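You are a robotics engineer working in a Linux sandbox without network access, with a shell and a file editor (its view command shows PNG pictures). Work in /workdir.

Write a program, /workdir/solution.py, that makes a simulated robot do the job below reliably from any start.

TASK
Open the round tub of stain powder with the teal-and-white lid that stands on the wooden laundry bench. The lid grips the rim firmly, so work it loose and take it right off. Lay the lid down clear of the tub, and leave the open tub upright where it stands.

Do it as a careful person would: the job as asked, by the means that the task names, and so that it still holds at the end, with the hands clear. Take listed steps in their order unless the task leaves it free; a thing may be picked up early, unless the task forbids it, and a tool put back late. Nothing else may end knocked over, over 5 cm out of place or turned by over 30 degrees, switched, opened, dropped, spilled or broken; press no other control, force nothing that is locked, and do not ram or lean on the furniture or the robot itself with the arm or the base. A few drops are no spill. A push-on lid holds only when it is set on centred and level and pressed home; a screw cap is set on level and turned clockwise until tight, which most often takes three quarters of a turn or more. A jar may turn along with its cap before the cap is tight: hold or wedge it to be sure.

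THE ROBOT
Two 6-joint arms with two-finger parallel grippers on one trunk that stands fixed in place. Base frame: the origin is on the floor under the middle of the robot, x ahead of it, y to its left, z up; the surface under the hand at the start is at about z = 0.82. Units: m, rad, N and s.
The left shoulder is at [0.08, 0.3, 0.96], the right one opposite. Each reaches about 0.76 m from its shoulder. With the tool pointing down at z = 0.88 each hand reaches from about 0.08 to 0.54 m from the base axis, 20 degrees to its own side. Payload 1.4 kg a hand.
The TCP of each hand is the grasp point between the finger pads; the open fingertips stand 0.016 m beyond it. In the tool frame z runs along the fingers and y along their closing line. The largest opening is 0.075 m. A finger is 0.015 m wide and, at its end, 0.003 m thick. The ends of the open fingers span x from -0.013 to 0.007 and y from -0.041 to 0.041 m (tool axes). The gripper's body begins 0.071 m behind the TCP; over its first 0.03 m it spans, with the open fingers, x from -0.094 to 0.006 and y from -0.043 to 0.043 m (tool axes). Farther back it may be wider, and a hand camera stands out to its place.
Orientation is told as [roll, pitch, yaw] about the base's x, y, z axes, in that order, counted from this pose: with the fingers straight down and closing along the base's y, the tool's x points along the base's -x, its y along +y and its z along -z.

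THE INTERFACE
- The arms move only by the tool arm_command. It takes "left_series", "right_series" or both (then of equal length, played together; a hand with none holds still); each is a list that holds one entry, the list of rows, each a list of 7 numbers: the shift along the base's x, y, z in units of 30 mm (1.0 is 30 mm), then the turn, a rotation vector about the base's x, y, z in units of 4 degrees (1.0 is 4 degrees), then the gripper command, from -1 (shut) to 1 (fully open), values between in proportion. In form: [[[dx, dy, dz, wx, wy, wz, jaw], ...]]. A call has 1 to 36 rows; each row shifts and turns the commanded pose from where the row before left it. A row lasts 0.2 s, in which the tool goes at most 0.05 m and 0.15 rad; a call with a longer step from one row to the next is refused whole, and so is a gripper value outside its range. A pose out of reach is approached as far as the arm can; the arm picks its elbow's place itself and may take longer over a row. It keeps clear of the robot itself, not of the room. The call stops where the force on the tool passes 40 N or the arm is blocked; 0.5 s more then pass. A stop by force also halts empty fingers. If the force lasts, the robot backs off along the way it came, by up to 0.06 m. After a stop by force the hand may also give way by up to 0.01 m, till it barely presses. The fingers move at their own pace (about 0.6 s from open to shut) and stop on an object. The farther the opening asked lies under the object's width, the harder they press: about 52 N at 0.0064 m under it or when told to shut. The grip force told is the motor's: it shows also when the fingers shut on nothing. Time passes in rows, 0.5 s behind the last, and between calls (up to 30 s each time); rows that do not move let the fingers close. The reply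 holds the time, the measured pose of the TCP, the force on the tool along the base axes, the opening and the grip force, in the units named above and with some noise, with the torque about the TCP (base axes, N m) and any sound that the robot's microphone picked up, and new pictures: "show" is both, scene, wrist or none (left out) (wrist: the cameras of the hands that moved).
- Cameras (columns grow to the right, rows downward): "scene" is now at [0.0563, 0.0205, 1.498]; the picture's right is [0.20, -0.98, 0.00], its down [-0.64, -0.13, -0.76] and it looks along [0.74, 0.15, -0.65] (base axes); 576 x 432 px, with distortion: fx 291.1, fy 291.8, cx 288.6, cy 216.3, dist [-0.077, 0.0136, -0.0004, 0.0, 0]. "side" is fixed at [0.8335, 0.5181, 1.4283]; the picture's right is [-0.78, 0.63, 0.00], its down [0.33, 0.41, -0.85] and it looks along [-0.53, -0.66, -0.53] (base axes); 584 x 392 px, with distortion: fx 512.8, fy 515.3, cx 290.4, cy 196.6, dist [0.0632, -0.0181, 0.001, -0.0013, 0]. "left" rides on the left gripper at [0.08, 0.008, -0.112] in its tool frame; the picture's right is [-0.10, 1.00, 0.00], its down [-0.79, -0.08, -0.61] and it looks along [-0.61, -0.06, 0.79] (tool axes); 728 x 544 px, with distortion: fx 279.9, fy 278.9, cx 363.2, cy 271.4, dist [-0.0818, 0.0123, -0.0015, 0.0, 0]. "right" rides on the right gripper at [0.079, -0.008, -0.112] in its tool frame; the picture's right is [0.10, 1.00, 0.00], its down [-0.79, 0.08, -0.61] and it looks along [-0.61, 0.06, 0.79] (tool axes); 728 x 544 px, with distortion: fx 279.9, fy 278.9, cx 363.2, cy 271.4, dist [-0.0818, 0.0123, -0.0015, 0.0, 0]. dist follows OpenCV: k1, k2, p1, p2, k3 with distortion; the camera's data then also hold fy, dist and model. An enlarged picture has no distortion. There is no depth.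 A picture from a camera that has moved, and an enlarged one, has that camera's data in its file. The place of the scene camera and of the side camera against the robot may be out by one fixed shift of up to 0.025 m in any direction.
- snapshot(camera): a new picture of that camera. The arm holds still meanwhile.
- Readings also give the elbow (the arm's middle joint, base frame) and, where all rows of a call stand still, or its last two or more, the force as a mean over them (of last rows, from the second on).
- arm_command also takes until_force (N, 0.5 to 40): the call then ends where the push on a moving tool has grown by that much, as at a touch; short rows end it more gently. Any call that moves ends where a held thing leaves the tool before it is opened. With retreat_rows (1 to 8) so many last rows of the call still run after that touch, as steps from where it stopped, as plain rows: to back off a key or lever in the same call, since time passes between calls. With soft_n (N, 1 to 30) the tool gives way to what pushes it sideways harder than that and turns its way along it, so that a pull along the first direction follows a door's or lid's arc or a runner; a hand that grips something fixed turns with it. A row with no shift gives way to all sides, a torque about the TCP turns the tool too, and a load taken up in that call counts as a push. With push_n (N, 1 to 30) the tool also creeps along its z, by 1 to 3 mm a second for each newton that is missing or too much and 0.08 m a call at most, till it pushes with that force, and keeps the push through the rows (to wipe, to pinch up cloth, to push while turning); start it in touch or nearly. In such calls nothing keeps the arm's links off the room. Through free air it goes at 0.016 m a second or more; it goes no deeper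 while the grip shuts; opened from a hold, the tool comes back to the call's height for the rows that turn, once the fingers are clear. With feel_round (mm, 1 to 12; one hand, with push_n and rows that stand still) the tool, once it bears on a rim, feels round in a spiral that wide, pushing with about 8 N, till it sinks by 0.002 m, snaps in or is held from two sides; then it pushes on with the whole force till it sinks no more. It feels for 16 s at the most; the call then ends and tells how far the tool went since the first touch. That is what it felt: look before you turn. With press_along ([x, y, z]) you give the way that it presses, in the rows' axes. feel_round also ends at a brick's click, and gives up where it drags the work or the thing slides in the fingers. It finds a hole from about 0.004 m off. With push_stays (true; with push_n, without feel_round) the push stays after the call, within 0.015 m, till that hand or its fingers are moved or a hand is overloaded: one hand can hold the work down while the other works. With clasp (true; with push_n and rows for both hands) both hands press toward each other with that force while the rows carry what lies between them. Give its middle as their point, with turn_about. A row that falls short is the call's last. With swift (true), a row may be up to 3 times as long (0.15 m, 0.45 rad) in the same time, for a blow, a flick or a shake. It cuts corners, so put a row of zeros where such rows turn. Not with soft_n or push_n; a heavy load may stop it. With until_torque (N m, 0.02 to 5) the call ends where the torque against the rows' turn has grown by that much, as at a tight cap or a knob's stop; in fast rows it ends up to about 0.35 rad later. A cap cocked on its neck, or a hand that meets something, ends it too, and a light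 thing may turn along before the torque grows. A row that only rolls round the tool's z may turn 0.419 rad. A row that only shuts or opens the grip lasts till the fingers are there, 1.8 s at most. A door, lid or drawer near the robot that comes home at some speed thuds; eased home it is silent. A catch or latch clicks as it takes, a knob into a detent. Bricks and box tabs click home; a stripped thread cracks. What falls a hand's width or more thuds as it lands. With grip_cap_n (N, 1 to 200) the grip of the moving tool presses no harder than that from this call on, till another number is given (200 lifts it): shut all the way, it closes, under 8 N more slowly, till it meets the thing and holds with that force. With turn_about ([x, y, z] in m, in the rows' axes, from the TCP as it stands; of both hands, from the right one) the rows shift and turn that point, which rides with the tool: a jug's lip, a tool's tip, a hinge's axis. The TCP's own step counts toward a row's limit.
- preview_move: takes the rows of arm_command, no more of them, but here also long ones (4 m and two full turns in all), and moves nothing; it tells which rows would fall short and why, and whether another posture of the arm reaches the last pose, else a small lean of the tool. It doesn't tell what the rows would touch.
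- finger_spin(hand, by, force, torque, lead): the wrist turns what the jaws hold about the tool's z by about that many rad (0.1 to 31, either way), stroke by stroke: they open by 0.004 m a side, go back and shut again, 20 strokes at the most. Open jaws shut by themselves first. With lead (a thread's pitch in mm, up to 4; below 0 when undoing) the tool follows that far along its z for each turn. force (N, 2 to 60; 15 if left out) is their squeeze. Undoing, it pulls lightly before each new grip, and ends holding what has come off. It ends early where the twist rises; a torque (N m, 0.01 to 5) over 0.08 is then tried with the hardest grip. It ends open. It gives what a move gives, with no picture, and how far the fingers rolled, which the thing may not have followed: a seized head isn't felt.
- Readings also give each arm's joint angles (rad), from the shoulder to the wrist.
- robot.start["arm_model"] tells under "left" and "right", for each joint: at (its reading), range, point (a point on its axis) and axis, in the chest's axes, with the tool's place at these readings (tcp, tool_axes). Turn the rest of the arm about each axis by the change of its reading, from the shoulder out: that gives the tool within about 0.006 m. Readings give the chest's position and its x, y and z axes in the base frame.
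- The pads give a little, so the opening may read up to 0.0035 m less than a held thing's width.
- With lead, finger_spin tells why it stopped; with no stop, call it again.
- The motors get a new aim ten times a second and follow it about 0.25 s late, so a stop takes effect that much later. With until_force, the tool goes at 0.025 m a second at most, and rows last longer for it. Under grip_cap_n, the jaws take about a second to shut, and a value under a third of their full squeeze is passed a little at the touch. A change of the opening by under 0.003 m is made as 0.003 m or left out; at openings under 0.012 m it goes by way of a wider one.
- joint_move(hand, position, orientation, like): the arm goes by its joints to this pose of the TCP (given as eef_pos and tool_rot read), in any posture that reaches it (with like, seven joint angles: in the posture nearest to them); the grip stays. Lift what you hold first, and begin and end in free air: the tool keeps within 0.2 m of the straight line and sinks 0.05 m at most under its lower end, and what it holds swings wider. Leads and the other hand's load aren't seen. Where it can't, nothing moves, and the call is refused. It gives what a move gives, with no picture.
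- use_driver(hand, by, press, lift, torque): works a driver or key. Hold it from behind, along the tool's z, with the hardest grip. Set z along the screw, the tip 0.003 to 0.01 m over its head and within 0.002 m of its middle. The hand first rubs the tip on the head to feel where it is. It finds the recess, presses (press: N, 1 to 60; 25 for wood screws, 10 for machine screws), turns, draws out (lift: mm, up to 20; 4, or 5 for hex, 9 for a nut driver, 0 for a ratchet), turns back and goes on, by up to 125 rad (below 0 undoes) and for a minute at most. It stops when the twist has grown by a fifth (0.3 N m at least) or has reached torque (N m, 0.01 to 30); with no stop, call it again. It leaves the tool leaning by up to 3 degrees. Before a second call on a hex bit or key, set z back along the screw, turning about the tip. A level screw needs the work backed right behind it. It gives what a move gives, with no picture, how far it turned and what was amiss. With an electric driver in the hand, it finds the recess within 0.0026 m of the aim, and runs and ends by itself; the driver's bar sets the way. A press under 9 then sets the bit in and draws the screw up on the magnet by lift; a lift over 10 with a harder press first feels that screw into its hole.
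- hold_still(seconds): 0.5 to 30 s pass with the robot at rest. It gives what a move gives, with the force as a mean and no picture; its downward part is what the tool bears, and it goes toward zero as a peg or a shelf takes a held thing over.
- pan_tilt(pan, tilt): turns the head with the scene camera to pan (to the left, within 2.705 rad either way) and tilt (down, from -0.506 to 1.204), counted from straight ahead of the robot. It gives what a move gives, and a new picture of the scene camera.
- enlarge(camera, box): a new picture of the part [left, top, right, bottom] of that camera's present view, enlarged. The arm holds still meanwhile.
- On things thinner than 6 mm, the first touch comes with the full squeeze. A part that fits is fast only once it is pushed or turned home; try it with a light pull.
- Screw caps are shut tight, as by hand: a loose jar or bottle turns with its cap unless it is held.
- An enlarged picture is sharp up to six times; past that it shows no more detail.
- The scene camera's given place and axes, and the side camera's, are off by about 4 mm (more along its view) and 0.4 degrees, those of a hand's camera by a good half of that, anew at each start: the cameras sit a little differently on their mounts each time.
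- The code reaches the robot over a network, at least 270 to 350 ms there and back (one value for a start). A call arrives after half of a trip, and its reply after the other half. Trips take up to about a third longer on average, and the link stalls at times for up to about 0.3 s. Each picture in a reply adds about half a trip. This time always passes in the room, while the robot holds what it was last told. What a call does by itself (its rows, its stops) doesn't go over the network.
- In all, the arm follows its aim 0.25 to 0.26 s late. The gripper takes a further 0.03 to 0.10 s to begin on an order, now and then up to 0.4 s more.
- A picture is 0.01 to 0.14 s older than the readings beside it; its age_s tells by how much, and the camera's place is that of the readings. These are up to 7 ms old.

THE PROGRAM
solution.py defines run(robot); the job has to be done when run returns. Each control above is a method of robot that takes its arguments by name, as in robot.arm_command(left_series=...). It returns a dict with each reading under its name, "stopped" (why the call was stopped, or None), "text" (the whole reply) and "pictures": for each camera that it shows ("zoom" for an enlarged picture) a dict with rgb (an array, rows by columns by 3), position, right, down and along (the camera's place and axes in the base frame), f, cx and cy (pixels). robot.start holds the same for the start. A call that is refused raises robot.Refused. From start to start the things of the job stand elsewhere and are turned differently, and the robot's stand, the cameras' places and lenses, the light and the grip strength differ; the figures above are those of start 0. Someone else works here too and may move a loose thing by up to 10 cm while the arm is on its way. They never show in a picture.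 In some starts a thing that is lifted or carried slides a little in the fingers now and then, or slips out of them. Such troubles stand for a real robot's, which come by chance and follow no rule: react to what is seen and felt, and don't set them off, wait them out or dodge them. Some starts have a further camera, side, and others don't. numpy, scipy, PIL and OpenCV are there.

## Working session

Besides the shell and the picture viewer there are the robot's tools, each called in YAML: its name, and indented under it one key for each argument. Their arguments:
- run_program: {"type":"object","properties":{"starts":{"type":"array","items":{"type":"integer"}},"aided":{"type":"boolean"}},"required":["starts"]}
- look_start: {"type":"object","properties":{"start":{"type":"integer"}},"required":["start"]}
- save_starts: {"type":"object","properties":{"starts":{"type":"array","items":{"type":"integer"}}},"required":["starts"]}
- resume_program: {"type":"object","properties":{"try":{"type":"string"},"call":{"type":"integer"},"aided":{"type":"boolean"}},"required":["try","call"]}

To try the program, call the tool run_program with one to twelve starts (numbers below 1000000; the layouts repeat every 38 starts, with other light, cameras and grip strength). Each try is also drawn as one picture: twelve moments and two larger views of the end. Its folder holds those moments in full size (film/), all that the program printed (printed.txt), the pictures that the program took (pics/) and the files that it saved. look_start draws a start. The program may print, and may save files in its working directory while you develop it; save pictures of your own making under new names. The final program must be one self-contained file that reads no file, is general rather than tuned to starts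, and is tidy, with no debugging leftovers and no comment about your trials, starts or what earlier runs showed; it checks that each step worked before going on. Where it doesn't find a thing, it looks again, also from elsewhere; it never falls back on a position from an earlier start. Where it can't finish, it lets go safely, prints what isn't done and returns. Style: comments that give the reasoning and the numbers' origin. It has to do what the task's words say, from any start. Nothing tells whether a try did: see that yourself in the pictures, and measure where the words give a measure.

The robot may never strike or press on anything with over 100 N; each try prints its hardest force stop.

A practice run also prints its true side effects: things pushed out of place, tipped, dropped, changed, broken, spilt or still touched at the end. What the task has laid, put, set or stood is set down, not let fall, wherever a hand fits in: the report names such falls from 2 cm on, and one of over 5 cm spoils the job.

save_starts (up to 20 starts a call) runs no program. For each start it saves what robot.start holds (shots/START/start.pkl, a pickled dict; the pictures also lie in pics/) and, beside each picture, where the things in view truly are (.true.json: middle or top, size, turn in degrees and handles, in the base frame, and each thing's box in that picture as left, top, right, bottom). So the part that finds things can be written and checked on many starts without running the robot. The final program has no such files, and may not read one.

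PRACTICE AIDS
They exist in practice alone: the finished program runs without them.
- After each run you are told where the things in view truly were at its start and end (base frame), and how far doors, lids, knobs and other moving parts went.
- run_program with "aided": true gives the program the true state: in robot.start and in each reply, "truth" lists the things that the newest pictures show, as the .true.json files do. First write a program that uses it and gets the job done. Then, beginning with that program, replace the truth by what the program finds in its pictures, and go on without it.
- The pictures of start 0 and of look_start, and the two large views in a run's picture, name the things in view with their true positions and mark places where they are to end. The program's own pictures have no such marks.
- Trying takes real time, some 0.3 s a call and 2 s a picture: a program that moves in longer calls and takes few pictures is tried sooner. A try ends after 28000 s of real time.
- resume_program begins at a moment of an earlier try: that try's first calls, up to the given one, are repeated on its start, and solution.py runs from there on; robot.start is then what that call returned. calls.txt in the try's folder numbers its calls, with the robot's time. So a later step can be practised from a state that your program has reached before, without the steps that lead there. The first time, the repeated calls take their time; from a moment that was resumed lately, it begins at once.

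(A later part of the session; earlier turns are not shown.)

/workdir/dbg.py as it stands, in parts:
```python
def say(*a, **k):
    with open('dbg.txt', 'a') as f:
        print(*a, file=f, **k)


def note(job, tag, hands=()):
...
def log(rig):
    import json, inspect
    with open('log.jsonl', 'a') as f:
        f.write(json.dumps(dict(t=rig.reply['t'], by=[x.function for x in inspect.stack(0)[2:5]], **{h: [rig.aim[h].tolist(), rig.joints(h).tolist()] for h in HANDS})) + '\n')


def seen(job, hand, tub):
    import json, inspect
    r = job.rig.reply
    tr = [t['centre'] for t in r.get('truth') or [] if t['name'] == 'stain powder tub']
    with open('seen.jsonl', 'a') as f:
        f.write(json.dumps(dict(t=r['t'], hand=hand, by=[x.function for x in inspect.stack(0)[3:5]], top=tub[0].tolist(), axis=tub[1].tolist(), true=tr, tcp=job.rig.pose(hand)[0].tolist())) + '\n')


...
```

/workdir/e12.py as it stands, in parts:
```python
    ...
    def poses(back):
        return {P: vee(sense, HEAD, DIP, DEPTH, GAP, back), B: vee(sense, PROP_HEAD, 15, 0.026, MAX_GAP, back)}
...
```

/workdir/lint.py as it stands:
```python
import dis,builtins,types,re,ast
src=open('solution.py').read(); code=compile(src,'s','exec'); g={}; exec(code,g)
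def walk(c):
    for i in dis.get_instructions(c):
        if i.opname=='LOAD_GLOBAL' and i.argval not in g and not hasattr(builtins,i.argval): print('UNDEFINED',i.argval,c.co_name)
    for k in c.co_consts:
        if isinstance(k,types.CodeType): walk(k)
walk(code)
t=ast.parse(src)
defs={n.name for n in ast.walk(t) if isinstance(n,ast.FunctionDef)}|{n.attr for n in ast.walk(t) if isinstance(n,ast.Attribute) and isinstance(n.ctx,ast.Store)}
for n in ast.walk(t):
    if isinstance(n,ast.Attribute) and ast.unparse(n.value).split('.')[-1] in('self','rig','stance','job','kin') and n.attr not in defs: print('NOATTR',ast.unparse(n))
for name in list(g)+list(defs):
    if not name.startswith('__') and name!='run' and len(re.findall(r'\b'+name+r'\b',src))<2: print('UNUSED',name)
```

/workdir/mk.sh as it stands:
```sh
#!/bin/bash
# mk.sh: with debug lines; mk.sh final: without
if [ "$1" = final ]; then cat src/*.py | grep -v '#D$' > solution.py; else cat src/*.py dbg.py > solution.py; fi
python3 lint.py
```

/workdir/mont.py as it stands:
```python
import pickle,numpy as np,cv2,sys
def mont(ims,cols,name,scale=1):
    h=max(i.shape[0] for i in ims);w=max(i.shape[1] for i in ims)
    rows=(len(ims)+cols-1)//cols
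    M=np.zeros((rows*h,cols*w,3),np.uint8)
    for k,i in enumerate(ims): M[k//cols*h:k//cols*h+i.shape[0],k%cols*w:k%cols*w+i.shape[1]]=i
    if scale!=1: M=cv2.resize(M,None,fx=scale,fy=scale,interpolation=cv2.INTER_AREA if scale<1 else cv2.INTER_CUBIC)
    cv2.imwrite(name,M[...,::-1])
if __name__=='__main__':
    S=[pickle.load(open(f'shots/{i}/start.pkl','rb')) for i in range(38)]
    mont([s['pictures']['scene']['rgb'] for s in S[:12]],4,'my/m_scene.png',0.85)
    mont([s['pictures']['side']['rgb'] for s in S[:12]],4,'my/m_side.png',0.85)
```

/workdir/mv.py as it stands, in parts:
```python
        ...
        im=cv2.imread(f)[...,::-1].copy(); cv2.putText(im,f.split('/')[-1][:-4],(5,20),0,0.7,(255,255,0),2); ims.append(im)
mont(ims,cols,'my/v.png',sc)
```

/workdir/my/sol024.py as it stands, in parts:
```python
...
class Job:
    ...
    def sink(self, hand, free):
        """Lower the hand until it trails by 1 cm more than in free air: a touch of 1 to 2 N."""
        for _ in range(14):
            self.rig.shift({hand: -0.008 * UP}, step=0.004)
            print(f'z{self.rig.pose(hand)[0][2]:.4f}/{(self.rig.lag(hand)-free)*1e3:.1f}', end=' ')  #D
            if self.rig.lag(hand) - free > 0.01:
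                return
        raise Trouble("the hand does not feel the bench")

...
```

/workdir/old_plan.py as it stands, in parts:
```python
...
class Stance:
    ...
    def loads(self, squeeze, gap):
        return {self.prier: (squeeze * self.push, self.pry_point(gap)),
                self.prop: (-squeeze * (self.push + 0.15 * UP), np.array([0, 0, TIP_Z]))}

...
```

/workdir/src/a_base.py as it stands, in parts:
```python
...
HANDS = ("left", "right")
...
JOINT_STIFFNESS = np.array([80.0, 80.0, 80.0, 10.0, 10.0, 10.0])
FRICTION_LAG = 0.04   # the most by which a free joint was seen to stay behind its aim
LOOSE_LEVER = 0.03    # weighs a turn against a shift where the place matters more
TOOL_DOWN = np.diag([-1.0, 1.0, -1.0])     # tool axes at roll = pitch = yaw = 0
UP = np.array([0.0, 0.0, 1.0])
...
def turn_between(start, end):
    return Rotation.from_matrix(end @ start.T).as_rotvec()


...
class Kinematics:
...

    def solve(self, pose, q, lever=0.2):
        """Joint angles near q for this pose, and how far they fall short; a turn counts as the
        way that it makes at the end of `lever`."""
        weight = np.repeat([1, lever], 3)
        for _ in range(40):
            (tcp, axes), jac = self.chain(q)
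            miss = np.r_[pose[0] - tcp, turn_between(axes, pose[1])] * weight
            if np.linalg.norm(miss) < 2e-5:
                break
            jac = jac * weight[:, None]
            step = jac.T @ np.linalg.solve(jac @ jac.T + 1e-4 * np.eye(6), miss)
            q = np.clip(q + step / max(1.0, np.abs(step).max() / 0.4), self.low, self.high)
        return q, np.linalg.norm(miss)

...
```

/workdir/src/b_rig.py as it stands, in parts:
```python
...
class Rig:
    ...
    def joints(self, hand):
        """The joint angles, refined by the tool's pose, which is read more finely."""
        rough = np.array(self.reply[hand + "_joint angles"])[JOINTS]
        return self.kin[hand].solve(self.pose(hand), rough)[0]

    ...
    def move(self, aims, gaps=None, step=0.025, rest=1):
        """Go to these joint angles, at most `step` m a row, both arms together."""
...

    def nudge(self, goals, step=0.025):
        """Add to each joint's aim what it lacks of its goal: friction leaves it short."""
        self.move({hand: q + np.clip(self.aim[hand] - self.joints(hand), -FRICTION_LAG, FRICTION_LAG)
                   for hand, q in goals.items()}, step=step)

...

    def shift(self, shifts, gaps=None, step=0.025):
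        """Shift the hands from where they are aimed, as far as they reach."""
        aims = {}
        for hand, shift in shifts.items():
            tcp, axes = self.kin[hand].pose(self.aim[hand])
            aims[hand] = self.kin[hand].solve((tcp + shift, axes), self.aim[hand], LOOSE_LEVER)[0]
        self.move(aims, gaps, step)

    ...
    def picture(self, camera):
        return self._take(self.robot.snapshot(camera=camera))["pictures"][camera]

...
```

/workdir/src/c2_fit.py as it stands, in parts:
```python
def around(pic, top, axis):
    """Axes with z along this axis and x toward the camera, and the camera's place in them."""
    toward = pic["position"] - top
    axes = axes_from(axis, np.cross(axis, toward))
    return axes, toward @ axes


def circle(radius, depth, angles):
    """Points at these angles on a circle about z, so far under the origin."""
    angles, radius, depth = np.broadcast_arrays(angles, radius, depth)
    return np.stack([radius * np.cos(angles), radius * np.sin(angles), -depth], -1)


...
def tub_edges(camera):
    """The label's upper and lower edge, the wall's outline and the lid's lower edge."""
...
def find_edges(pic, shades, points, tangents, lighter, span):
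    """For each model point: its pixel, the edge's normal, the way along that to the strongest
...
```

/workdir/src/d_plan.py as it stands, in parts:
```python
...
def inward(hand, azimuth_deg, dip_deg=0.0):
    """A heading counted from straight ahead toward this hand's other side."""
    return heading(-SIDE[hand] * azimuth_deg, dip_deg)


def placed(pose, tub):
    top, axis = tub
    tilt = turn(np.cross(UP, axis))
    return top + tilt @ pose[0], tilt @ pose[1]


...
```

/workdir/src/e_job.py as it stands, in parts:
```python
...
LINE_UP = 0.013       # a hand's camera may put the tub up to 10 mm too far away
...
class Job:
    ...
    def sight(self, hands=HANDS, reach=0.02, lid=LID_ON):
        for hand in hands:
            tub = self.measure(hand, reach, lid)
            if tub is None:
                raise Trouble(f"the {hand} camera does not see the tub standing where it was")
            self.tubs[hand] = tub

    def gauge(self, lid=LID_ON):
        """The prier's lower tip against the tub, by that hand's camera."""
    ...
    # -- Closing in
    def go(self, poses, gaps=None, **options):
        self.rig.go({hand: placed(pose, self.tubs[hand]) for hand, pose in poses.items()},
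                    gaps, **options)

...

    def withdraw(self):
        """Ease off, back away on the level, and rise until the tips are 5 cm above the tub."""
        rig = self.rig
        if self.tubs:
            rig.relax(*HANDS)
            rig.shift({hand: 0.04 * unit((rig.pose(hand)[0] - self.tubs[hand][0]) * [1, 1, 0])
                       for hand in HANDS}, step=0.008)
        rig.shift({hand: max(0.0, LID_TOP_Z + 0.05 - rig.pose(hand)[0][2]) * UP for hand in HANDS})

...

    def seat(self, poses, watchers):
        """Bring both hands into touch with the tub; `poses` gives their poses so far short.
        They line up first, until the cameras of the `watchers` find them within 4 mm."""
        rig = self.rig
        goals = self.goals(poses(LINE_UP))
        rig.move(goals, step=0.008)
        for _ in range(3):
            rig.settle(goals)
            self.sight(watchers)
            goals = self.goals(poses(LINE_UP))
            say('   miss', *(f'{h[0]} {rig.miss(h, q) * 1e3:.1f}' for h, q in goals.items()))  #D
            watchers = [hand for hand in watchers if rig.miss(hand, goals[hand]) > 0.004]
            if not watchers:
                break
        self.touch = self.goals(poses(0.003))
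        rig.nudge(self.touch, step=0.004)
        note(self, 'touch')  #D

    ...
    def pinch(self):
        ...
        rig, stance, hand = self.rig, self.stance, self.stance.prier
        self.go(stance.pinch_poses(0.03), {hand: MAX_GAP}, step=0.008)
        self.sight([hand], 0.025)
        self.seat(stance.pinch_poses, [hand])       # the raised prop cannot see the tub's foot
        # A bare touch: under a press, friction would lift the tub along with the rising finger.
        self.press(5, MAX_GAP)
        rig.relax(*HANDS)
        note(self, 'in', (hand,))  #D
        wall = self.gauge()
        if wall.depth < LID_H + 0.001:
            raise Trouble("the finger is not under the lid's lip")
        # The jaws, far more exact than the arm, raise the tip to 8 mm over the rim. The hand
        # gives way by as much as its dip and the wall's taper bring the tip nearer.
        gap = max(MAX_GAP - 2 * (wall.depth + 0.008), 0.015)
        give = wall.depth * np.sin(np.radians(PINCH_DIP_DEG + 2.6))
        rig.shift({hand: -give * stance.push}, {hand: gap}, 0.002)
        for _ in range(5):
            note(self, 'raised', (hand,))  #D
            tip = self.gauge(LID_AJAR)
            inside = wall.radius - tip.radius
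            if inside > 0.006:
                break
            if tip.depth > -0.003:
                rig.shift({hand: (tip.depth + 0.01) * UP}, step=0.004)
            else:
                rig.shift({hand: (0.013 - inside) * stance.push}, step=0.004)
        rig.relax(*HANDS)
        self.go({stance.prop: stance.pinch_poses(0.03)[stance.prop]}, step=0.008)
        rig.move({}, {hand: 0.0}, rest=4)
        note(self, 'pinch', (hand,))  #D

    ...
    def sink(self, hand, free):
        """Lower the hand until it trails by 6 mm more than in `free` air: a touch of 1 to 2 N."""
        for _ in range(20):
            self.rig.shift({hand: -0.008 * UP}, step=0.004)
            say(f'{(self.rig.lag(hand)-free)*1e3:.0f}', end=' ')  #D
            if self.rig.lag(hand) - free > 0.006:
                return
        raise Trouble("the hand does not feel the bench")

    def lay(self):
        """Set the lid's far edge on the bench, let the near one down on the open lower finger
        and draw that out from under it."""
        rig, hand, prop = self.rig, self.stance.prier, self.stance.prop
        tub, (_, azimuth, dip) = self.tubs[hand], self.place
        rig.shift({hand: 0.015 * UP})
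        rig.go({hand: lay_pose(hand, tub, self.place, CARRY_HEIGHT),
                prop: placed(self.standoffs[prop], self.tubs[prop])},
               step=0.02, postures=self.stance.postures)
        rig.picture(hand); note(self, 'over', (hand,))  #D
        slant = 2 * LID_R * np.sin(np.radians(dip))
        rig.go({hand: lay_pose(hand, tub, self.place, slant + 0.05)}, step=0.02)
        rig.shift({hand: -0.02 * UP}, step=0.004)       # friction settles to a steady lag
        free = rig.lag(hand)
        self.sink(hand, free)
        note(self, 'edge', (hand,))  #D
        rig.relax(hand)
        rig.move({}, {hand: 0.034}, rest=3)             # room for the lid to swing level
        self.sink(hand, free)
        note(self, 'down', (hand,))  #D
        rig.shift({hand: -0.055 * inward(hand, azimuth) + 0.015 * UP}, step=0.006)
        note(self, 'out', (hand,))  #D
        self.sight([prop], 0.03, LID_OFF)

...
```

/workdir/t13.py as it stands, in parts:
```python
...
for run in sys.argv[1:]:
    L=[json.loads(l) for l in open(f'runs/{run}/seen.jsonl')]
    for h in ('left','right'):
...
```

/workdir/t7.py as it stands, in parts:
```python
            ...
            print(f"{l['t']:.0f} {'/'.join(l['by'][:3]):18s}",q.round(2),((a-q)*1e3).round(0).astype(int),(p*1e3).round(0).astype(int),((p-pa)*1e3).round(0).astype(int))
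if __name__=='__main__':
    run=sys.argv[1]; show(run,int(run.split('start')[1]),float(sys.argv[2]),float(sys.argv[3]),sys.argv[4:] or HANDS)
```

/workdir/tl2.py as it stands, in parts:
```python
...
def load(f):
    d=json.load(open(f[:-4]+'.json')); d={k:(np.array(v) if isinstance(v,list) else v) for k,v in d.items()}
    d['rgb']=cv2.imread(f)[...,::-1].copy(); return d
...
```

```bash
cd /workdir && cat > ed.py <<'E'
def sub(f,a,b):
    t=open(f).read(); assert t.count(a)==1,(f,a,t.count(a)); open(f,'w').write(t.replace(a,b))
def cut(f,a,b,new):
    t=open(f).read(); assert t.count(a)==1,(f,a,t.count(a)); i=t.index(a); j=t.index(b,i); open(f,'w').write(t[:i]+new+t[j:])
A,B,C1,C2,D,J=('src/'+n+'.py' for n in 'a_base b_rig c1_scene c2_fit d_plan e_job'.split())
E
python3 - <<'E'
from ed import *
sub(A,'FRICTION_LAG = 0.04   # the most by which a free joint was seen to stay behind its aim\n','''# The shoulder and the elbow bear the arm's weight: they stick, then jump by up to 15 mm.
SMOOTH_JOINTS = np.array([1.0, 0.0, 0.0, 1.0, 1.0, 1.0])
''')
sub(A,'def solve(self, pose, q, lever=0.2):','def solve(self, pose, q, lever=0.2, movable=1.0):')
sub(A,'jac = jac * weight[:, None]','jac = jac * weight[:, None] * movable')
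cut(B,'    def nudge(','    def shift(','''    def trim(self, poses, gaps=None, step=0.004):
        """A short, exact move by the smooth joints alone, at the cost of a few degrees."""
        self.move({hand: self.kin[hand].solve(pose, self.joints(hand), LOOSE_LEVER,
                                              SMOOTH_JOINTS)[0]
                   for hand, pose in poses.items()}, gaps, step)

    def inch(self, hand, shift, gaps=None, step=0.004):
        """Trim this hand by so much from where it is."""
        tcp, axes = self.pose(hand)
        self.trim({hand: (tcp + shift, axes)}, gaps, step)

''')
cut(J,'    def go(self, poses','    def withdraw','''    def on_tub(self, poses):
        return {hand: placed(pose, self.tubs[hand]) for hand, pose in poses.items()}

    def go(self, poses, gaps=None, **options):
        self.rig.go(self.on_tub(poses), gaps, **options)

''')
cut(J,'    def seat(',"        note(self, 'touch')",'''    def seat(self, poses, watchers):
        """Line both hands up, by the cameras of the `watchers`, and bring them into touch with
        the tub; `poses` gives their poses so far short of it."""
        self.go(poses(LINE_UP), step=0.008)
        for back in (LINE_UP, 0.0):
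            self.sight(watchers)
            say('   miss', *(f'{h[0]} {((self.rig.pose(h)[0] - p[0]) * 1e3).round().astype(int)} {np.degrees(np.linalg.norm(turn_between(self.rig.pose(h)[1], p[1]))):.0f}' for h, p in self.on_tub(poses(LINE_UP)).items()))  #D
            self.rig.trim(self.on_tub(poses(back)))
        self.touch = dict(self.rig.aim)
''')
sub(J,'rig.shift({hand: -give * stance.push}, {hand: gap}, 0.002)','rig.inch(hand, -give * stance.push, {hand: gap}, 0.002)')
sub(J,'rig.shift({hand: (tip.depth + 0.01) * UP}, step=0.004)','rig.inch(hand, (tip.depth + 0.009) * UP)')
sub(J,'rig.shift({hand: (0.013 - inside) * stance.push}, step=0.004)','rig.inch(hand, (0.013 - inside) * stance.push)')
sub(J,"trails by 6 mm more than in `free` air: a touch of 1 to 2 N.","trails by 10 mm more than in `free` air: a touch of 3 N.")
sub(J,"- free > 0.006:","- free > 0.01:")
sub(J,"inward(hand, azimuth) + 0.015 * UP","inward(hand, azimuth) + 0.02 * UP")
sub(J,"        wall = self.gauge()\n","        rig.picture(stance.prop)  #D\n        wall = self.gauge()\n")
E
./mk.sh
```

```text
UNUSED TRIES
```

run_program:
  starts: [44,50,54]
  aided: true

```text
start 44: the program ran to its end; ended at 123 s after 81 calls; force stops 0; side effects: none; picture: runs/032_start44/film.png
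truly, at the start (base frame, m): stain powder tub middle [0.61, -0.122, 0.883], turned 72.0 degrees; lid middle [0.61, -0.122, 0.944], turned 72.0 degrees; rack light button middle [0.723, -0.436, 0.836], slid to -0.0 (shut 0.0, open 0.002); rack down button middle [0.748, -0.437, 0.836], slid to -0.0 (shut 0.0, open 0.002); drying rack remote middle [0.764, -0.445, 0.827], turned -90.0 degrees; fan swing button middle [0.743, -0.519, 0.836], slid to -0.0 (shut 0.0, open 0.002); plastic hanger middle [0.861, 0.365, 0.823], turned -94.0 degrees; fan remote middle [0.757, -0.529, 0.827], turned -99.0 degrees; fan speed button middle [0.767, -0.523, 0.836], slid to -0.0 (shut 0.0, open 0.002); sponge middle [0.69, -0.625, 0.836]
truly, at the end (base frame, m): stain powder tub middle [0.616, -0.115, 0.883], turned 70.0 degrees; lid middle [0.602, -0.278, 0.825], turned 44.0 degrees; rack light button middle [0.723, -0.436, 0.836], slid to -0.0 (shut 0.0, open 0.002); rack down button middle [0.748, -0.437, 0.836], slid to -0.0 (shut 0.0, open 0.002); drying rack remote middle [0.764, -0.445, 0.827], turned -90.0 degrees; fan remote middle [0.757, -0.529, 0.827], turned -99.0 degrees; sponge middle [0.69, -0.625, 0.836]; sock middle [0.901, -0.337, 0.825], its own corners (two of the hem, then the upper outer ends) [[0.768, -0.197, 0.829], [0.831, -0.394, 0.822], [1.075, -0.435, 0.823], [1.081, -0.355, 0.825]], the middle of its top edge [0.855, -0.313, 0.822], 100% lying open; clothes peg middle [0.889, -0.606, 0.825], turned -74.0 degrees
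truly, parts that move: rack light button slides from 0 (shut) to 2 (open) mm: -0 at the start, -0 to -0 on the way, -0 at the end; rack down button slides from 0 (shut) to 2 (open) mm: -0 at the start, -0 to -0 on the way, -0 at the end; fan swing button slides from 0 (shut) to 2 (open) mm: -0 at the start, -0 to -0 on the way, -0 at the end; fan speed button slides from 0 (shut) to 2 (open) mm: -0 at the start, -0 to -0 on the way, -0 at the end; fan remote power button slides from 0 (shut) to 2 (open) mm: -0 at the start, -0 to -0 on the way, -0 at the end; peg jaw turns from 0 (shut) to 16 (open) degrees: -0 at the start, -0 to -0 on the way, -0 at the end; rack stop button slides from 0 (shut) to 2 (open) mm: -0 at the start, -0 to -0 on the way, -0 at the end; rack up button slides from 0 (shut) to 2 (open) mm: -0 at the start, -0 to -0 on the way, -0 at the end
Done: the tub is open and its lid lies on the bench.

start 50: the program ran to its end; ended at 127 s after 82 calls; force stops 0; side effects: none; picture: runs/032_start50/film.png
truly, at the start (base frame, m): stain powder tub middle [0.432, -0.12, 0.883], turned 82.0 degrees; lid middle [0.432, -0.12, 0.944], turned 82.0 degrees; rack light button middle [0.647, -0.462, 0.836], slid to -0.0 (shut 0.0, open 0.002); rack down button middle [0.672, -0.462, 0.836], slid to -0.0 (shut 0.0, open 0.002); drying rack remote middle [0.688, -0.47, 0.827], turned -90.0 degrees; rack stop button middle [0.697, -0.462, 0.836], slid to -0.0 (shut 0.0, open 0.002); plastic hanger middle [0.786, 0.34, 0.823], turned -94.0 degrees; fan swing button middle [0.667, -0.545, 0.836], slid to -0.0 (shut 0.0, open 0.002); fan remote middle [0.682, -0.555, 0.827], turned -99.0 degrees; fan speed button middle [0.692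, -0.549, 0.836], slid to -0.0 (shut 0.0, open 0.002); fan remote power button middle [0.716, -0.553, 0.836], slid to -0.0 (shut 0.0, open 0.002); sponge middle [0.614, -0.65, 0.836]; sock middle [0.825, -0.363, 0.825], its own corners (two of the hem, then the upper outer ends) [[0.693, -0.223, 0.829], [0.755, -0.42, 0.822], [0.999, -0.461, 0.823], [1.005, -0.38, 0.825]], the middle of its top edge [0.779, -0.338, 0.822], 100% lying open
truly, at the end (base frame, m): stain powder tub middle [0.434, -0.124, 0.883], turned 80.0 degrees; lid middle [0.426, 0.029, 0.825], turned 141.0 degrees; rack light button middle [0.647, -0.462, 0.836], slid to -0.0 (shut 0.0, open 0.002); rack down button middle [0.672, -0.462, 0.836], slid to -0.0 (shut 0.0, open 0.002); drying rack remote middle [0.688, -0.47, 0.827], turned -90.0 degrees; rack stop button middle [0.697, -0.462, 0.836], slid to -0.0 (shut 0.0, open 0.002)
truly, parts that move: rack light button slides from 0 (shut) to 2 (open) mm: -0 at the start, -0 to -0 on the way, -0 at the end; rack down button slides from 0 (shut) to 2 (open) mm: -0 at the start, -0 to -0 on the way, -0 at the end; rack stop button slides from 0 (shut) to 2 (open) mm: -0 at the start, -0 to -0 on the way, -0 at the end; fan swing button slides from 0 (shut) to 2 (open) mm: -0 at the start, -0 to -0 on the way, -0 at the end; fan speed button slides from 0 (shut) to 2 (open) mm: -0 at the start, -0 to -0 on the way, -0 at the end; fan remote power button slides from 0 (shut) to 2 (open) mm: -0 at the start, -0 to -0 on the way, -0 at the end; rack up button slides from 0 (shut) to 2 (open) mm: -0 at the start, -0 to -0 on the way, -0 at the end
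Done: the tub is open and its lid lies on the bench.

start 54: the program ran to its end; ended at 117 s after 80 calls; force stops 0; side effects: none; picture: runs/032_start54/film.png
truly, at the start (base frame, m): stain powder tub middle [0.455, -0.018, 0.883], turned -140.0 degrees; rack light button middle [0.633, -0.402, 0.836], slid to -0.0 (shut 0.0, open 0.002); rack down button middle [0.658, -0.402, 0.836], slid to -0.0 (shut 0.0, open 0.002); lid middle [0.455, -0.018, 0.944], turned -140.0 degrees; drying rack remote middle [0.673, -0.41, 0.827], turned -91.0 degrees; rack stop button middle [0.683, -0.403, 0.836], slid to -0.0 (shut 0.0, open 0.002); fan swing button middle [0.652, -0.485, 0.836], slid to -0.0 (shut 0.0, open 0.002); rack up button middle [0.708, -0.403, 0.836], slid to -0.0 (shut 0.0, open 0.002); fan remote middle [0.666, -0.495, 0.827], turned -100.0 degrees; fan speed button middle [0.677, -0.489, 0.836], slid to -0.0 (shut 0.0, open 0.002); plastic hanger middle [0.778, 0.399, 0.823], turned -95.0 degrees; sponge middle [0.598, -0.59, 0.836]; fan remote power button middle [0.701, -0.493, 0.836], slid to -0.0 (shut 0.0, open 0.002); sock middle [0.812, -0.304, 0.825], its own corners (two of the hem, then the upper outer ends) [[0.68, -0.163, 0.829], [0.741, -0.36, 0.822], [0.985, -0.404, 0.823], [0.991, -0.323, 0.825]], the middle of its top edge [0.766, -0.279, 0.822], 100% lying open; peg jaw middle [0.718, -0.607, 0.825], turned to -0.0 degrees (shut 0.0, open 16.0)
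truly, at the end (base frame, m): stain powder tub middle [0.458, -0.037, 0.883], turned -146.0 degrees; lid middle [0.452, 0.116, 0.825], turned -100.0 degrees; rack light button middle [0.633, -0.402, 0.836], slid to -0.0 (shut 0.0, open 0.002); rack down button middle [0.658, -0.402, 0.836], slid to -0.0 (shut 0.0, open 0.002); rack stop button middle [0.683, -0.403, 0.836], slid to -0.0 (shut 0.0, open 0.002); drying rack remote middle [0.673, -0.41, 0.827], turned -91.0 degrees; plastic hanger middle [0.778, 0.399, 0.823], turned -95.0 degrees; rack up button middle [0.708, -0.403, 0.836], slid to -0.0 (shut 0.0, open 0.002); fan swing button middle [0.652, -0.485, 0.836], slid to -0.0 (shut 0.0, open 0.002)
truly, parts that move: rack light button slides from 0 (shut) to 2 (open) mm: -0 at the start, -0 to -0 on the way, -0 at the end; rack down button slides from 0 (shut) to 2 (open) mm: -0 at the start, -0 to -0 on the way, -0 at the end; rack stop button slides from 0 (shut) to 2 (open) mm: -0 at the start, -0 to -0 on the way, -0 at the end; fan swing button slides from 0 (shut) to 2 (open) mm: -0 at the start, -0 to -0 on the way, -0 at the end; rack up button slides from 0 (shut) to 2 (open) mm: -0 at the start, -0 to -0 on the way, -0 at the end; fan speed button slides from 0 (shut) to 2 (open) mm: -0 at the start, -0 to -0 on the way, -0 at the end; fan remote power button slides from 0 (shut) to 2 (open) mm: -0 at the start, -0 to -0 on the way, -0 at the end; peg jaw turns from 0 (shut) to 16 (open) degrees: -0 at the start, -0 to -0 on the way, -0 at the end
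Done: the tub is open and its lid lies on the bench.
```

```bash
cd /workdir && cat runs/032_start*/dbg.txt | grep -v '^high\|^standoff\|^35mm\|^end\|place'
```

```text
start t0 tub 610 -122 883 y72 t0 lid 610 -122 944 y72 t0 
[ 0.604 -0.114  0.949] right push 70 dip -6 skew 32
   miss r [ 1 -2  1] 0 l [4 3 4] 1
   miss r [ 2 -3  3] 1 l [2 2 2] 0
touch t29 tub 611 -122 883 y72 t0 lid 611 -122 944 y72 t0 
N16 t33 tub 611 -120 883 y71 t0 lid 611 -120 944 y71 t0 
   prop d28 out-2.2 d28 out2.3
   depth 23.3 out 5.8 lean 5.5
opened0.012 tilt0 loose True t40 tub 612 -120 883 y71 t0 lid 612 -119 946 y71 t0 heard: pop
back t49 tub 611 -119 883 y69 t0 lid 611 -119 945 y69 t0 
   miss r [ 0 -5  6] 1 l [1 0 7] 1
   miss r [ 1 -1  6] 0 l [1 0 2] 1
touch t62 tub 614 -115 883 y69 t0 lid 614 -116 945 y71 t0 
in t65 e2 ez1 gap75 tub 615 -115 883 y69 t0 lid 615 -116 945 y71 t0 
   depth 14.6 out 17.4 lean -9.9
raised t68 e4 ez-1 gap29 tub 616 -115 883 y70 t0 lid 617 -115 950 y72 t7 
   depth -4.8 out 12.5 lean -14.1
raised t71 e3 ez2 gap29 tub 616 -115 883 y70 t0 lid 617 -115 952 y72 t9 
   depth -13.7 out 24.0 lean -9.4
raised t74 e4 ez1 gap29 tub 616 -115 883 y70 t0 lid 617 -114 954 y72 t12 
   depth -14.9 out -4.6 lean -13.6
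pinch t80 e2 ez2 gap8 tub 616 -115 883 y70 t0 lid 617 -111 960 y72 t19 
lift t82 e9 ez-9 gap8 tub 616 -115 883 y70 t0 lid 618 -111 984 y72 t20 
   apart 0.06437756188337816
over t86 e10 ez-10 gap8 tub 616 -115 883 y70 t0 lid 613 -269 980 y48 t37 
-2 -1 -1 3 9 15 edge t100 e25 ez24 gap8 tub 616 -115 883 y70 t0 lid 608 -278 855 y46 t34 
-2 -0 -1 -1 -1 5 13 down t113 e23 ez22 gap34 tub 616 -115 883 y70 t0 lid 607 -280 834 y50 t10 
out t116 e8 ez3 gap34 tub 616 -115 883 y70 t0 lid 602 -278 825 y44 t0 
[ 0.592 -0.27   0.83 ]
start t0 tub 432 -120 883 y82 t0 lid 432 -120 944 y82 t0 
[ 0.446 -0.132  0.949] left push 100 dip -2 skew 16
   miss l [-1  3 -7] 1 r [-3 -2 -2] 1
   miss l [ 1  1 -1] 1 r [-3 -2 -2] 1
touch t30 tub 433 -121 883 y82 t0 lid 433 -121 944 y82 t0 
N16 t33 tub 432 -121 883 y82 t0 lid 432 -121 944 y82 t0 
   prop d28 out4.0 d29 out0.6
   depth 24.5 out 4.4 lean 3.2
   depth 24.3 out 4.6 lean 4.0
   depth 24.3 out 4.1 lean 5.6
opened0.004 tilt5 loose True t42 tub 432 -126 883 y83 t1 lid 431 -127 946 y83 t1 heard: pop
back t51 tub 433 -122 883 y83 t0 lid 433 -123 945 y83 t0 
   miss l [2 0 6] 1 r [-4 -2 -3] 1
   miss l [1 1 2] 2 r [ 0 -2  1] 1
touch t64 tub 433 -125 883 y82 t0 lid 433 -125 945 y83 t0 
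in t67 e2 ez-0 gap75 tub 433 -125 883 y82 t0 lid 433 -125 946 y83 t0 
   depth 20.8 out 13.4 lean -13.3
raised t71 e5 ez-5 gap18 tub 434 -126 883 y80 t0 lid 434 -126 950 y83 t6 
   depth -1.2 out 12.9 lean -12.9
raised t73 e3 ez-3 gap18 tub 434 -126 883 y80 t0 lid 434 -126 952 y84 t9 
   depth -6.3 out 10.5 lean -12.0
raised t76 e1 ez-1 gap18 tub 434 -126 883 y80 t0 lid 434 -126 953 y84 t10 
   depth -2.3 out -6.8 lean -15.2
pinch t82 e3 ez3 gap9 tub 434 -125 883 y80 t0 lid 434 -127 956 y84 t14 
lift t84 e13 ez-13 gap9 tub 434 -124 883 y80 t0 lid 434 -127 973 y84 t16 
   apart 0.04304463472810574
over t90 e2 ez-1 gap9 tub 434 -124 883 y80 t0 lid 418 35 993 y142 t32 
-1 -1 -0 1 7 13 edge t104 e17 ez15 gap9 tub 434 -124 883 y80 t0 lid 425 31 851 y142 t29 
-1 -1 1 -1 6 14 down t116 e17 ez16 gap34 tub 434 -124 883 y80 t0 lid 428 29 830 y139 t6 
out t119 e2 ez-1 gap34 tub 434 -124 883 y80 t0 lid 426 29 825 y141 t0 
[0.436 0.02  0.83 ]
start t0 tub 455 -18 883 y-140 t0 lid 455 -18 944 y-140 t0 
[ 0.47  -0.008  0.949] left push 85 dip -2 skew 16
   miss l [-1  1  3] 1 r [-2 -1 -1] 0
   miss l [-1  1  3] 0 r [-1 -1 -1] 0
touch t28  
N16 t31 tub 455 -21 883 y-139 t0 lid 455 -21 944 y-139 t0 
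   prop d28 out-1.7 d29 out-3.1
   depth 21.3 out 2.7 lean 1.2
   depth 21.6 out 1.9 lean 4.9
opened0.004 tilt5 loose True t37 tub 455 -27 885 y-140 t3 lid 455 -31 948 y-140 t3 heard: pop
back t45 tub 455 -24 883 y-140 t0 lid 455 -25 945 y-140 t0 
   miss l [-8 17  7] 5 r [-3 -2 -4] 0
   miss l [2 2 4] 4 r [ 1 -1  1] 1
touch t59 tub 456 -36 883 y-143 t0 lid 457 -35 946 y-139 t0 
in t61 e1 ez-0 gap74  
   depth 20.9 out 6.9 lean -13.9
raised t64 e5 ez-4 gap18 tub 458 -37 883 y-146 t0 lid 458 -37 950 y-140 t7 
   depth -2.1 out 5.7 lean -14.4
raised t67 e2 ez-1 gap18 tub 458 -37 883 y-146 t0 lid 458 -38 953 y-141 t11 
   depth -9.1 out 3.8 lean -13.2
raised t69 e3 ez2 gap18 tub 458 -37 883 y-146 t0 lid 458 -39 955 y-141 t13 
   depth -11.1 out -6.3 lean -13.9
pinch t75 e1 ez1 gap8 tub 458 -37 883 y-146 t0 lid 458 -40 958 y-141 t16 
lift t77 e10 ez-10 gap8 tub 458 -37 883 y-146 t0 lid 460 -40 981 y-141 t17 
   apart 0.05061934812509821
over t82 e5 ez1 gap8 tub 458 -37 883 y-146 t0 lid 440 118 992 y-105 t30 
-0 0 0 1 7 12 edge t95 e17 ez15 gap8 tub 458 -37 883 y-146 t0 lid 452 121 850 y-104 t27 
-2 -2 -2 -0 7 14 down t107 e19 ez17 gap33 tub 458 -37 883 y-146 t0 lid 455 117 829 y-104 t5 
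out t110 e3 ez0 gap34 tub 458 -37 883 y-146 t0 lid 452 116 825 y-100 t0 
[0.466 0.13  0.83 ]
```

```bash
cd /workdir && cat > t15.py <<'E'
# overlay logged fits: t15.py RUN hand t0 t1
from tl2 import *
def seen(run):
    L=[json.loads(l) for l in open(f'runs/{run}/seen.jsonl')]
    out=[]
    for h in HANDS:
        fs=sorted(glob.glob(f'runs/{run}/pics/*_{h}.png'))[1:]
        P=[json.load(open(f[:-4]+'.json')) for f in fs]
        yield h,fs,P,[l for l in L if l['hand']==h]
def overlay(pic,top,axis,sc=2):
    shades = cv2.GaussianBlur(np.log(pic["rgb"].astype(np.float32) + 15), (0, 0), 0.8)
    axes,camera=around(pic,top,axis)
    E=tub_edges(camera); kind=np.repeat(range(len(E)),[len(e[0]) for e in E])
    arms,tan,li=(np.concatenate(p)@axes.T for p in zip(*E))
    px,n,off,found=find_edges(pic,shades,top+arms,tan,li,3)
    im=cv2.resize(pic['rgb'],None,fx=sc,fy=sc,interpolation=cv2.INTER_CUBIC)
    ok=found&(np.abs(off)<np.array([1.2,1.2,2.2,3.0])[kind])
    for p,o in zip(px,ok): cv2.circle(im,(int((p[0]+.5)*sc),int((p[1]+.5)*sc)),2,(0,255,0) if o else (255,0,0),-1)
    lo=np.maximum(px.min(0)*sc-50,0).astype(int); hi=(px.max(0)*sc+50).astype(int)
    return im[lo[1]:hi[1],lo[0]:hi[0]],[ok[kind==i].mean().round(2) for i in range(len(E))]
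def pairs(run):
    """(file, log entry) matched by the camera's distance to the tcp"""
    for h,fs,P,L in seen(run):
        i=0; ref=None
        for l in L:
            while i<len(fs):
                p=P[i]; v=np.array([p['right'],p['down'],p['along']])@(np.array(l['tcp'])-p['position']); i+=1
                if ref is None: ref=v
                if np.linalg.norm(v-ref)<0.0007: yield fs[i-1],l; break
if __name__=='__main__':
    ims=[]
    for a in sys.argv[1:]:
        run,h,t0,t1=a.split(',')
        for f,l in pairs(run):
            if l['hand']==h and float(t0)<=l['t']<=float(t1):
                im,sh=overlay(load(f),np.array(l['top']),np.array(l['axis'])); im=cv2.resize(im,(520,460))
                cv2.putText(im,f[5:-4].replace('/pics',''),(5,16),0,0.55,(255,255,0),1); ims.append(im)
                tr=np.array(l['true'][0])+[0,0,0.066] if l['true'] else 0
                print(f,round(l['t']),((l['top']-tr)*1e3).round(),np.degrees(l['axis'][:2]).round(1),*sh)
    mont(ims,3,'my/v.png',1)
E
python3 t15.py 032_start44,right,57,75 032_start54,left,48,58 032_start50,left,66,68
```

```text
runs/032_start50/pics/054_left.png 67 [  2. -21.   0.] [ 0.9 -2.1] 1.0 1.0 0.81 0.4
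```

View /workdir/my/v.png

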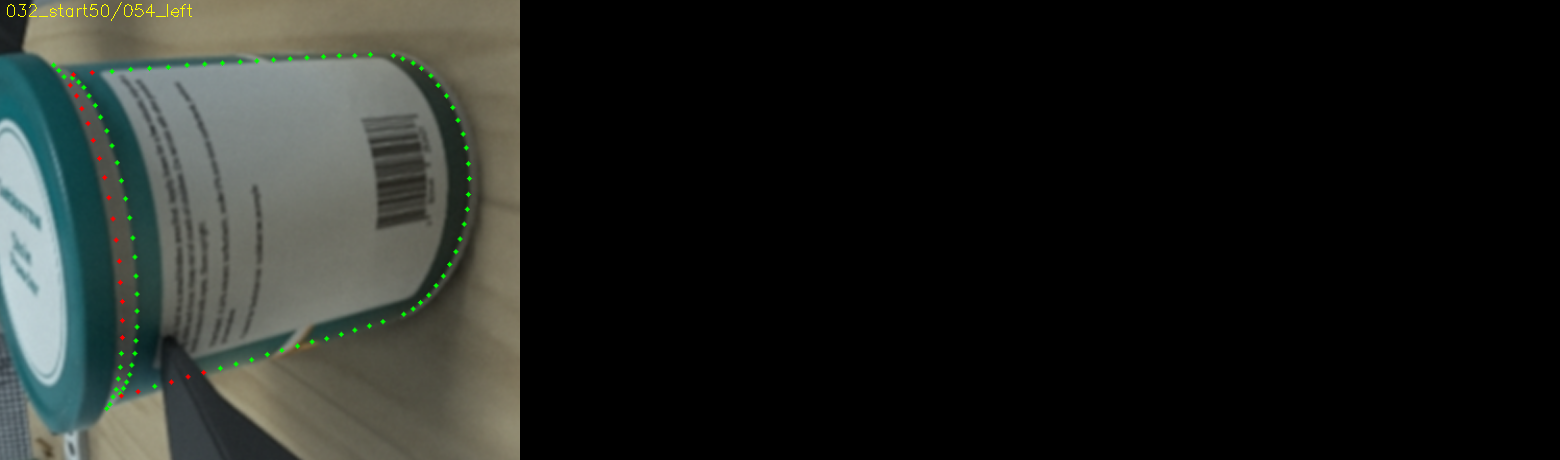

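```bash
cd /workdir && python3 - <<'E'
from ed import *
cut('t15.py',"        i=0; ref=None","if __name__",'''        if not L: continue
        V=np.array([[np.array([p['right'],p['down'],p['along']])@(np.array(l['tcp'])-p['position']) for p in P] for l in L])
        ref=min(V.reshape(-1,3),key=lambda r:np.linalg.norm(V-r,axis=-1).min(1).sum())
        for l,v in zip(L,V):
            d=np.linalg.norm(v-ref,axis=-1)
            if 'cam' in l: d=np.linalg.norm(np.array([p['position'] for p in P])-l['cam'],axis=-1)
            yield fs[d.argmin()],l
''')
sub('dbg.py',"true=tr,","true=tr, cam=list(map(float, r['pictures'][hand]['position'])),")
E
python3 t15.py 032_start44,right,57,75 032_start54,left,48,58
```

```text
runs/032_start44/pics/046_right.png 59 [ 18.  21. -20.] [6.  3.5] 0.96 1.0 0.72 0.2
runs/032_start44/pics/052_right.png 65 [ 21.  24. -26.] [8.6 6.3] 1.0 0.84 0.58 0.76
runs/032_start44/pics/055_right.png 68 [ 18.  20. -19.] [5.7 3.2] 0.96 0.92 0.81 0.04
runs/032_start44/pics/057_right.png 71 [ 28.  33. -33.] [9.4 6.9] 0.96 1.0 0.69 0.04
runs/032_start44/pics/060_right.png 74 [ 22.  25. -26.] [7.1 4.4] 0.8 0.96 0.72 0.12
runs/032_start54/pics/041_left.png 50 [ 5. -9.  1.] [-3.5 -0.3] 1.0 1.0 0.58 1.0
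runs/032_start54/pics/044_left.png 53 [ 11. -24.  -8.] [-1.1 -4.3] 1.0 1.0 0.67 0.76
runs/032_start54/pics/046_left.png 56 [ 10. -21.  -8.] [-1.3 -3.4] 0.96 1.0 0.69 0.68
```

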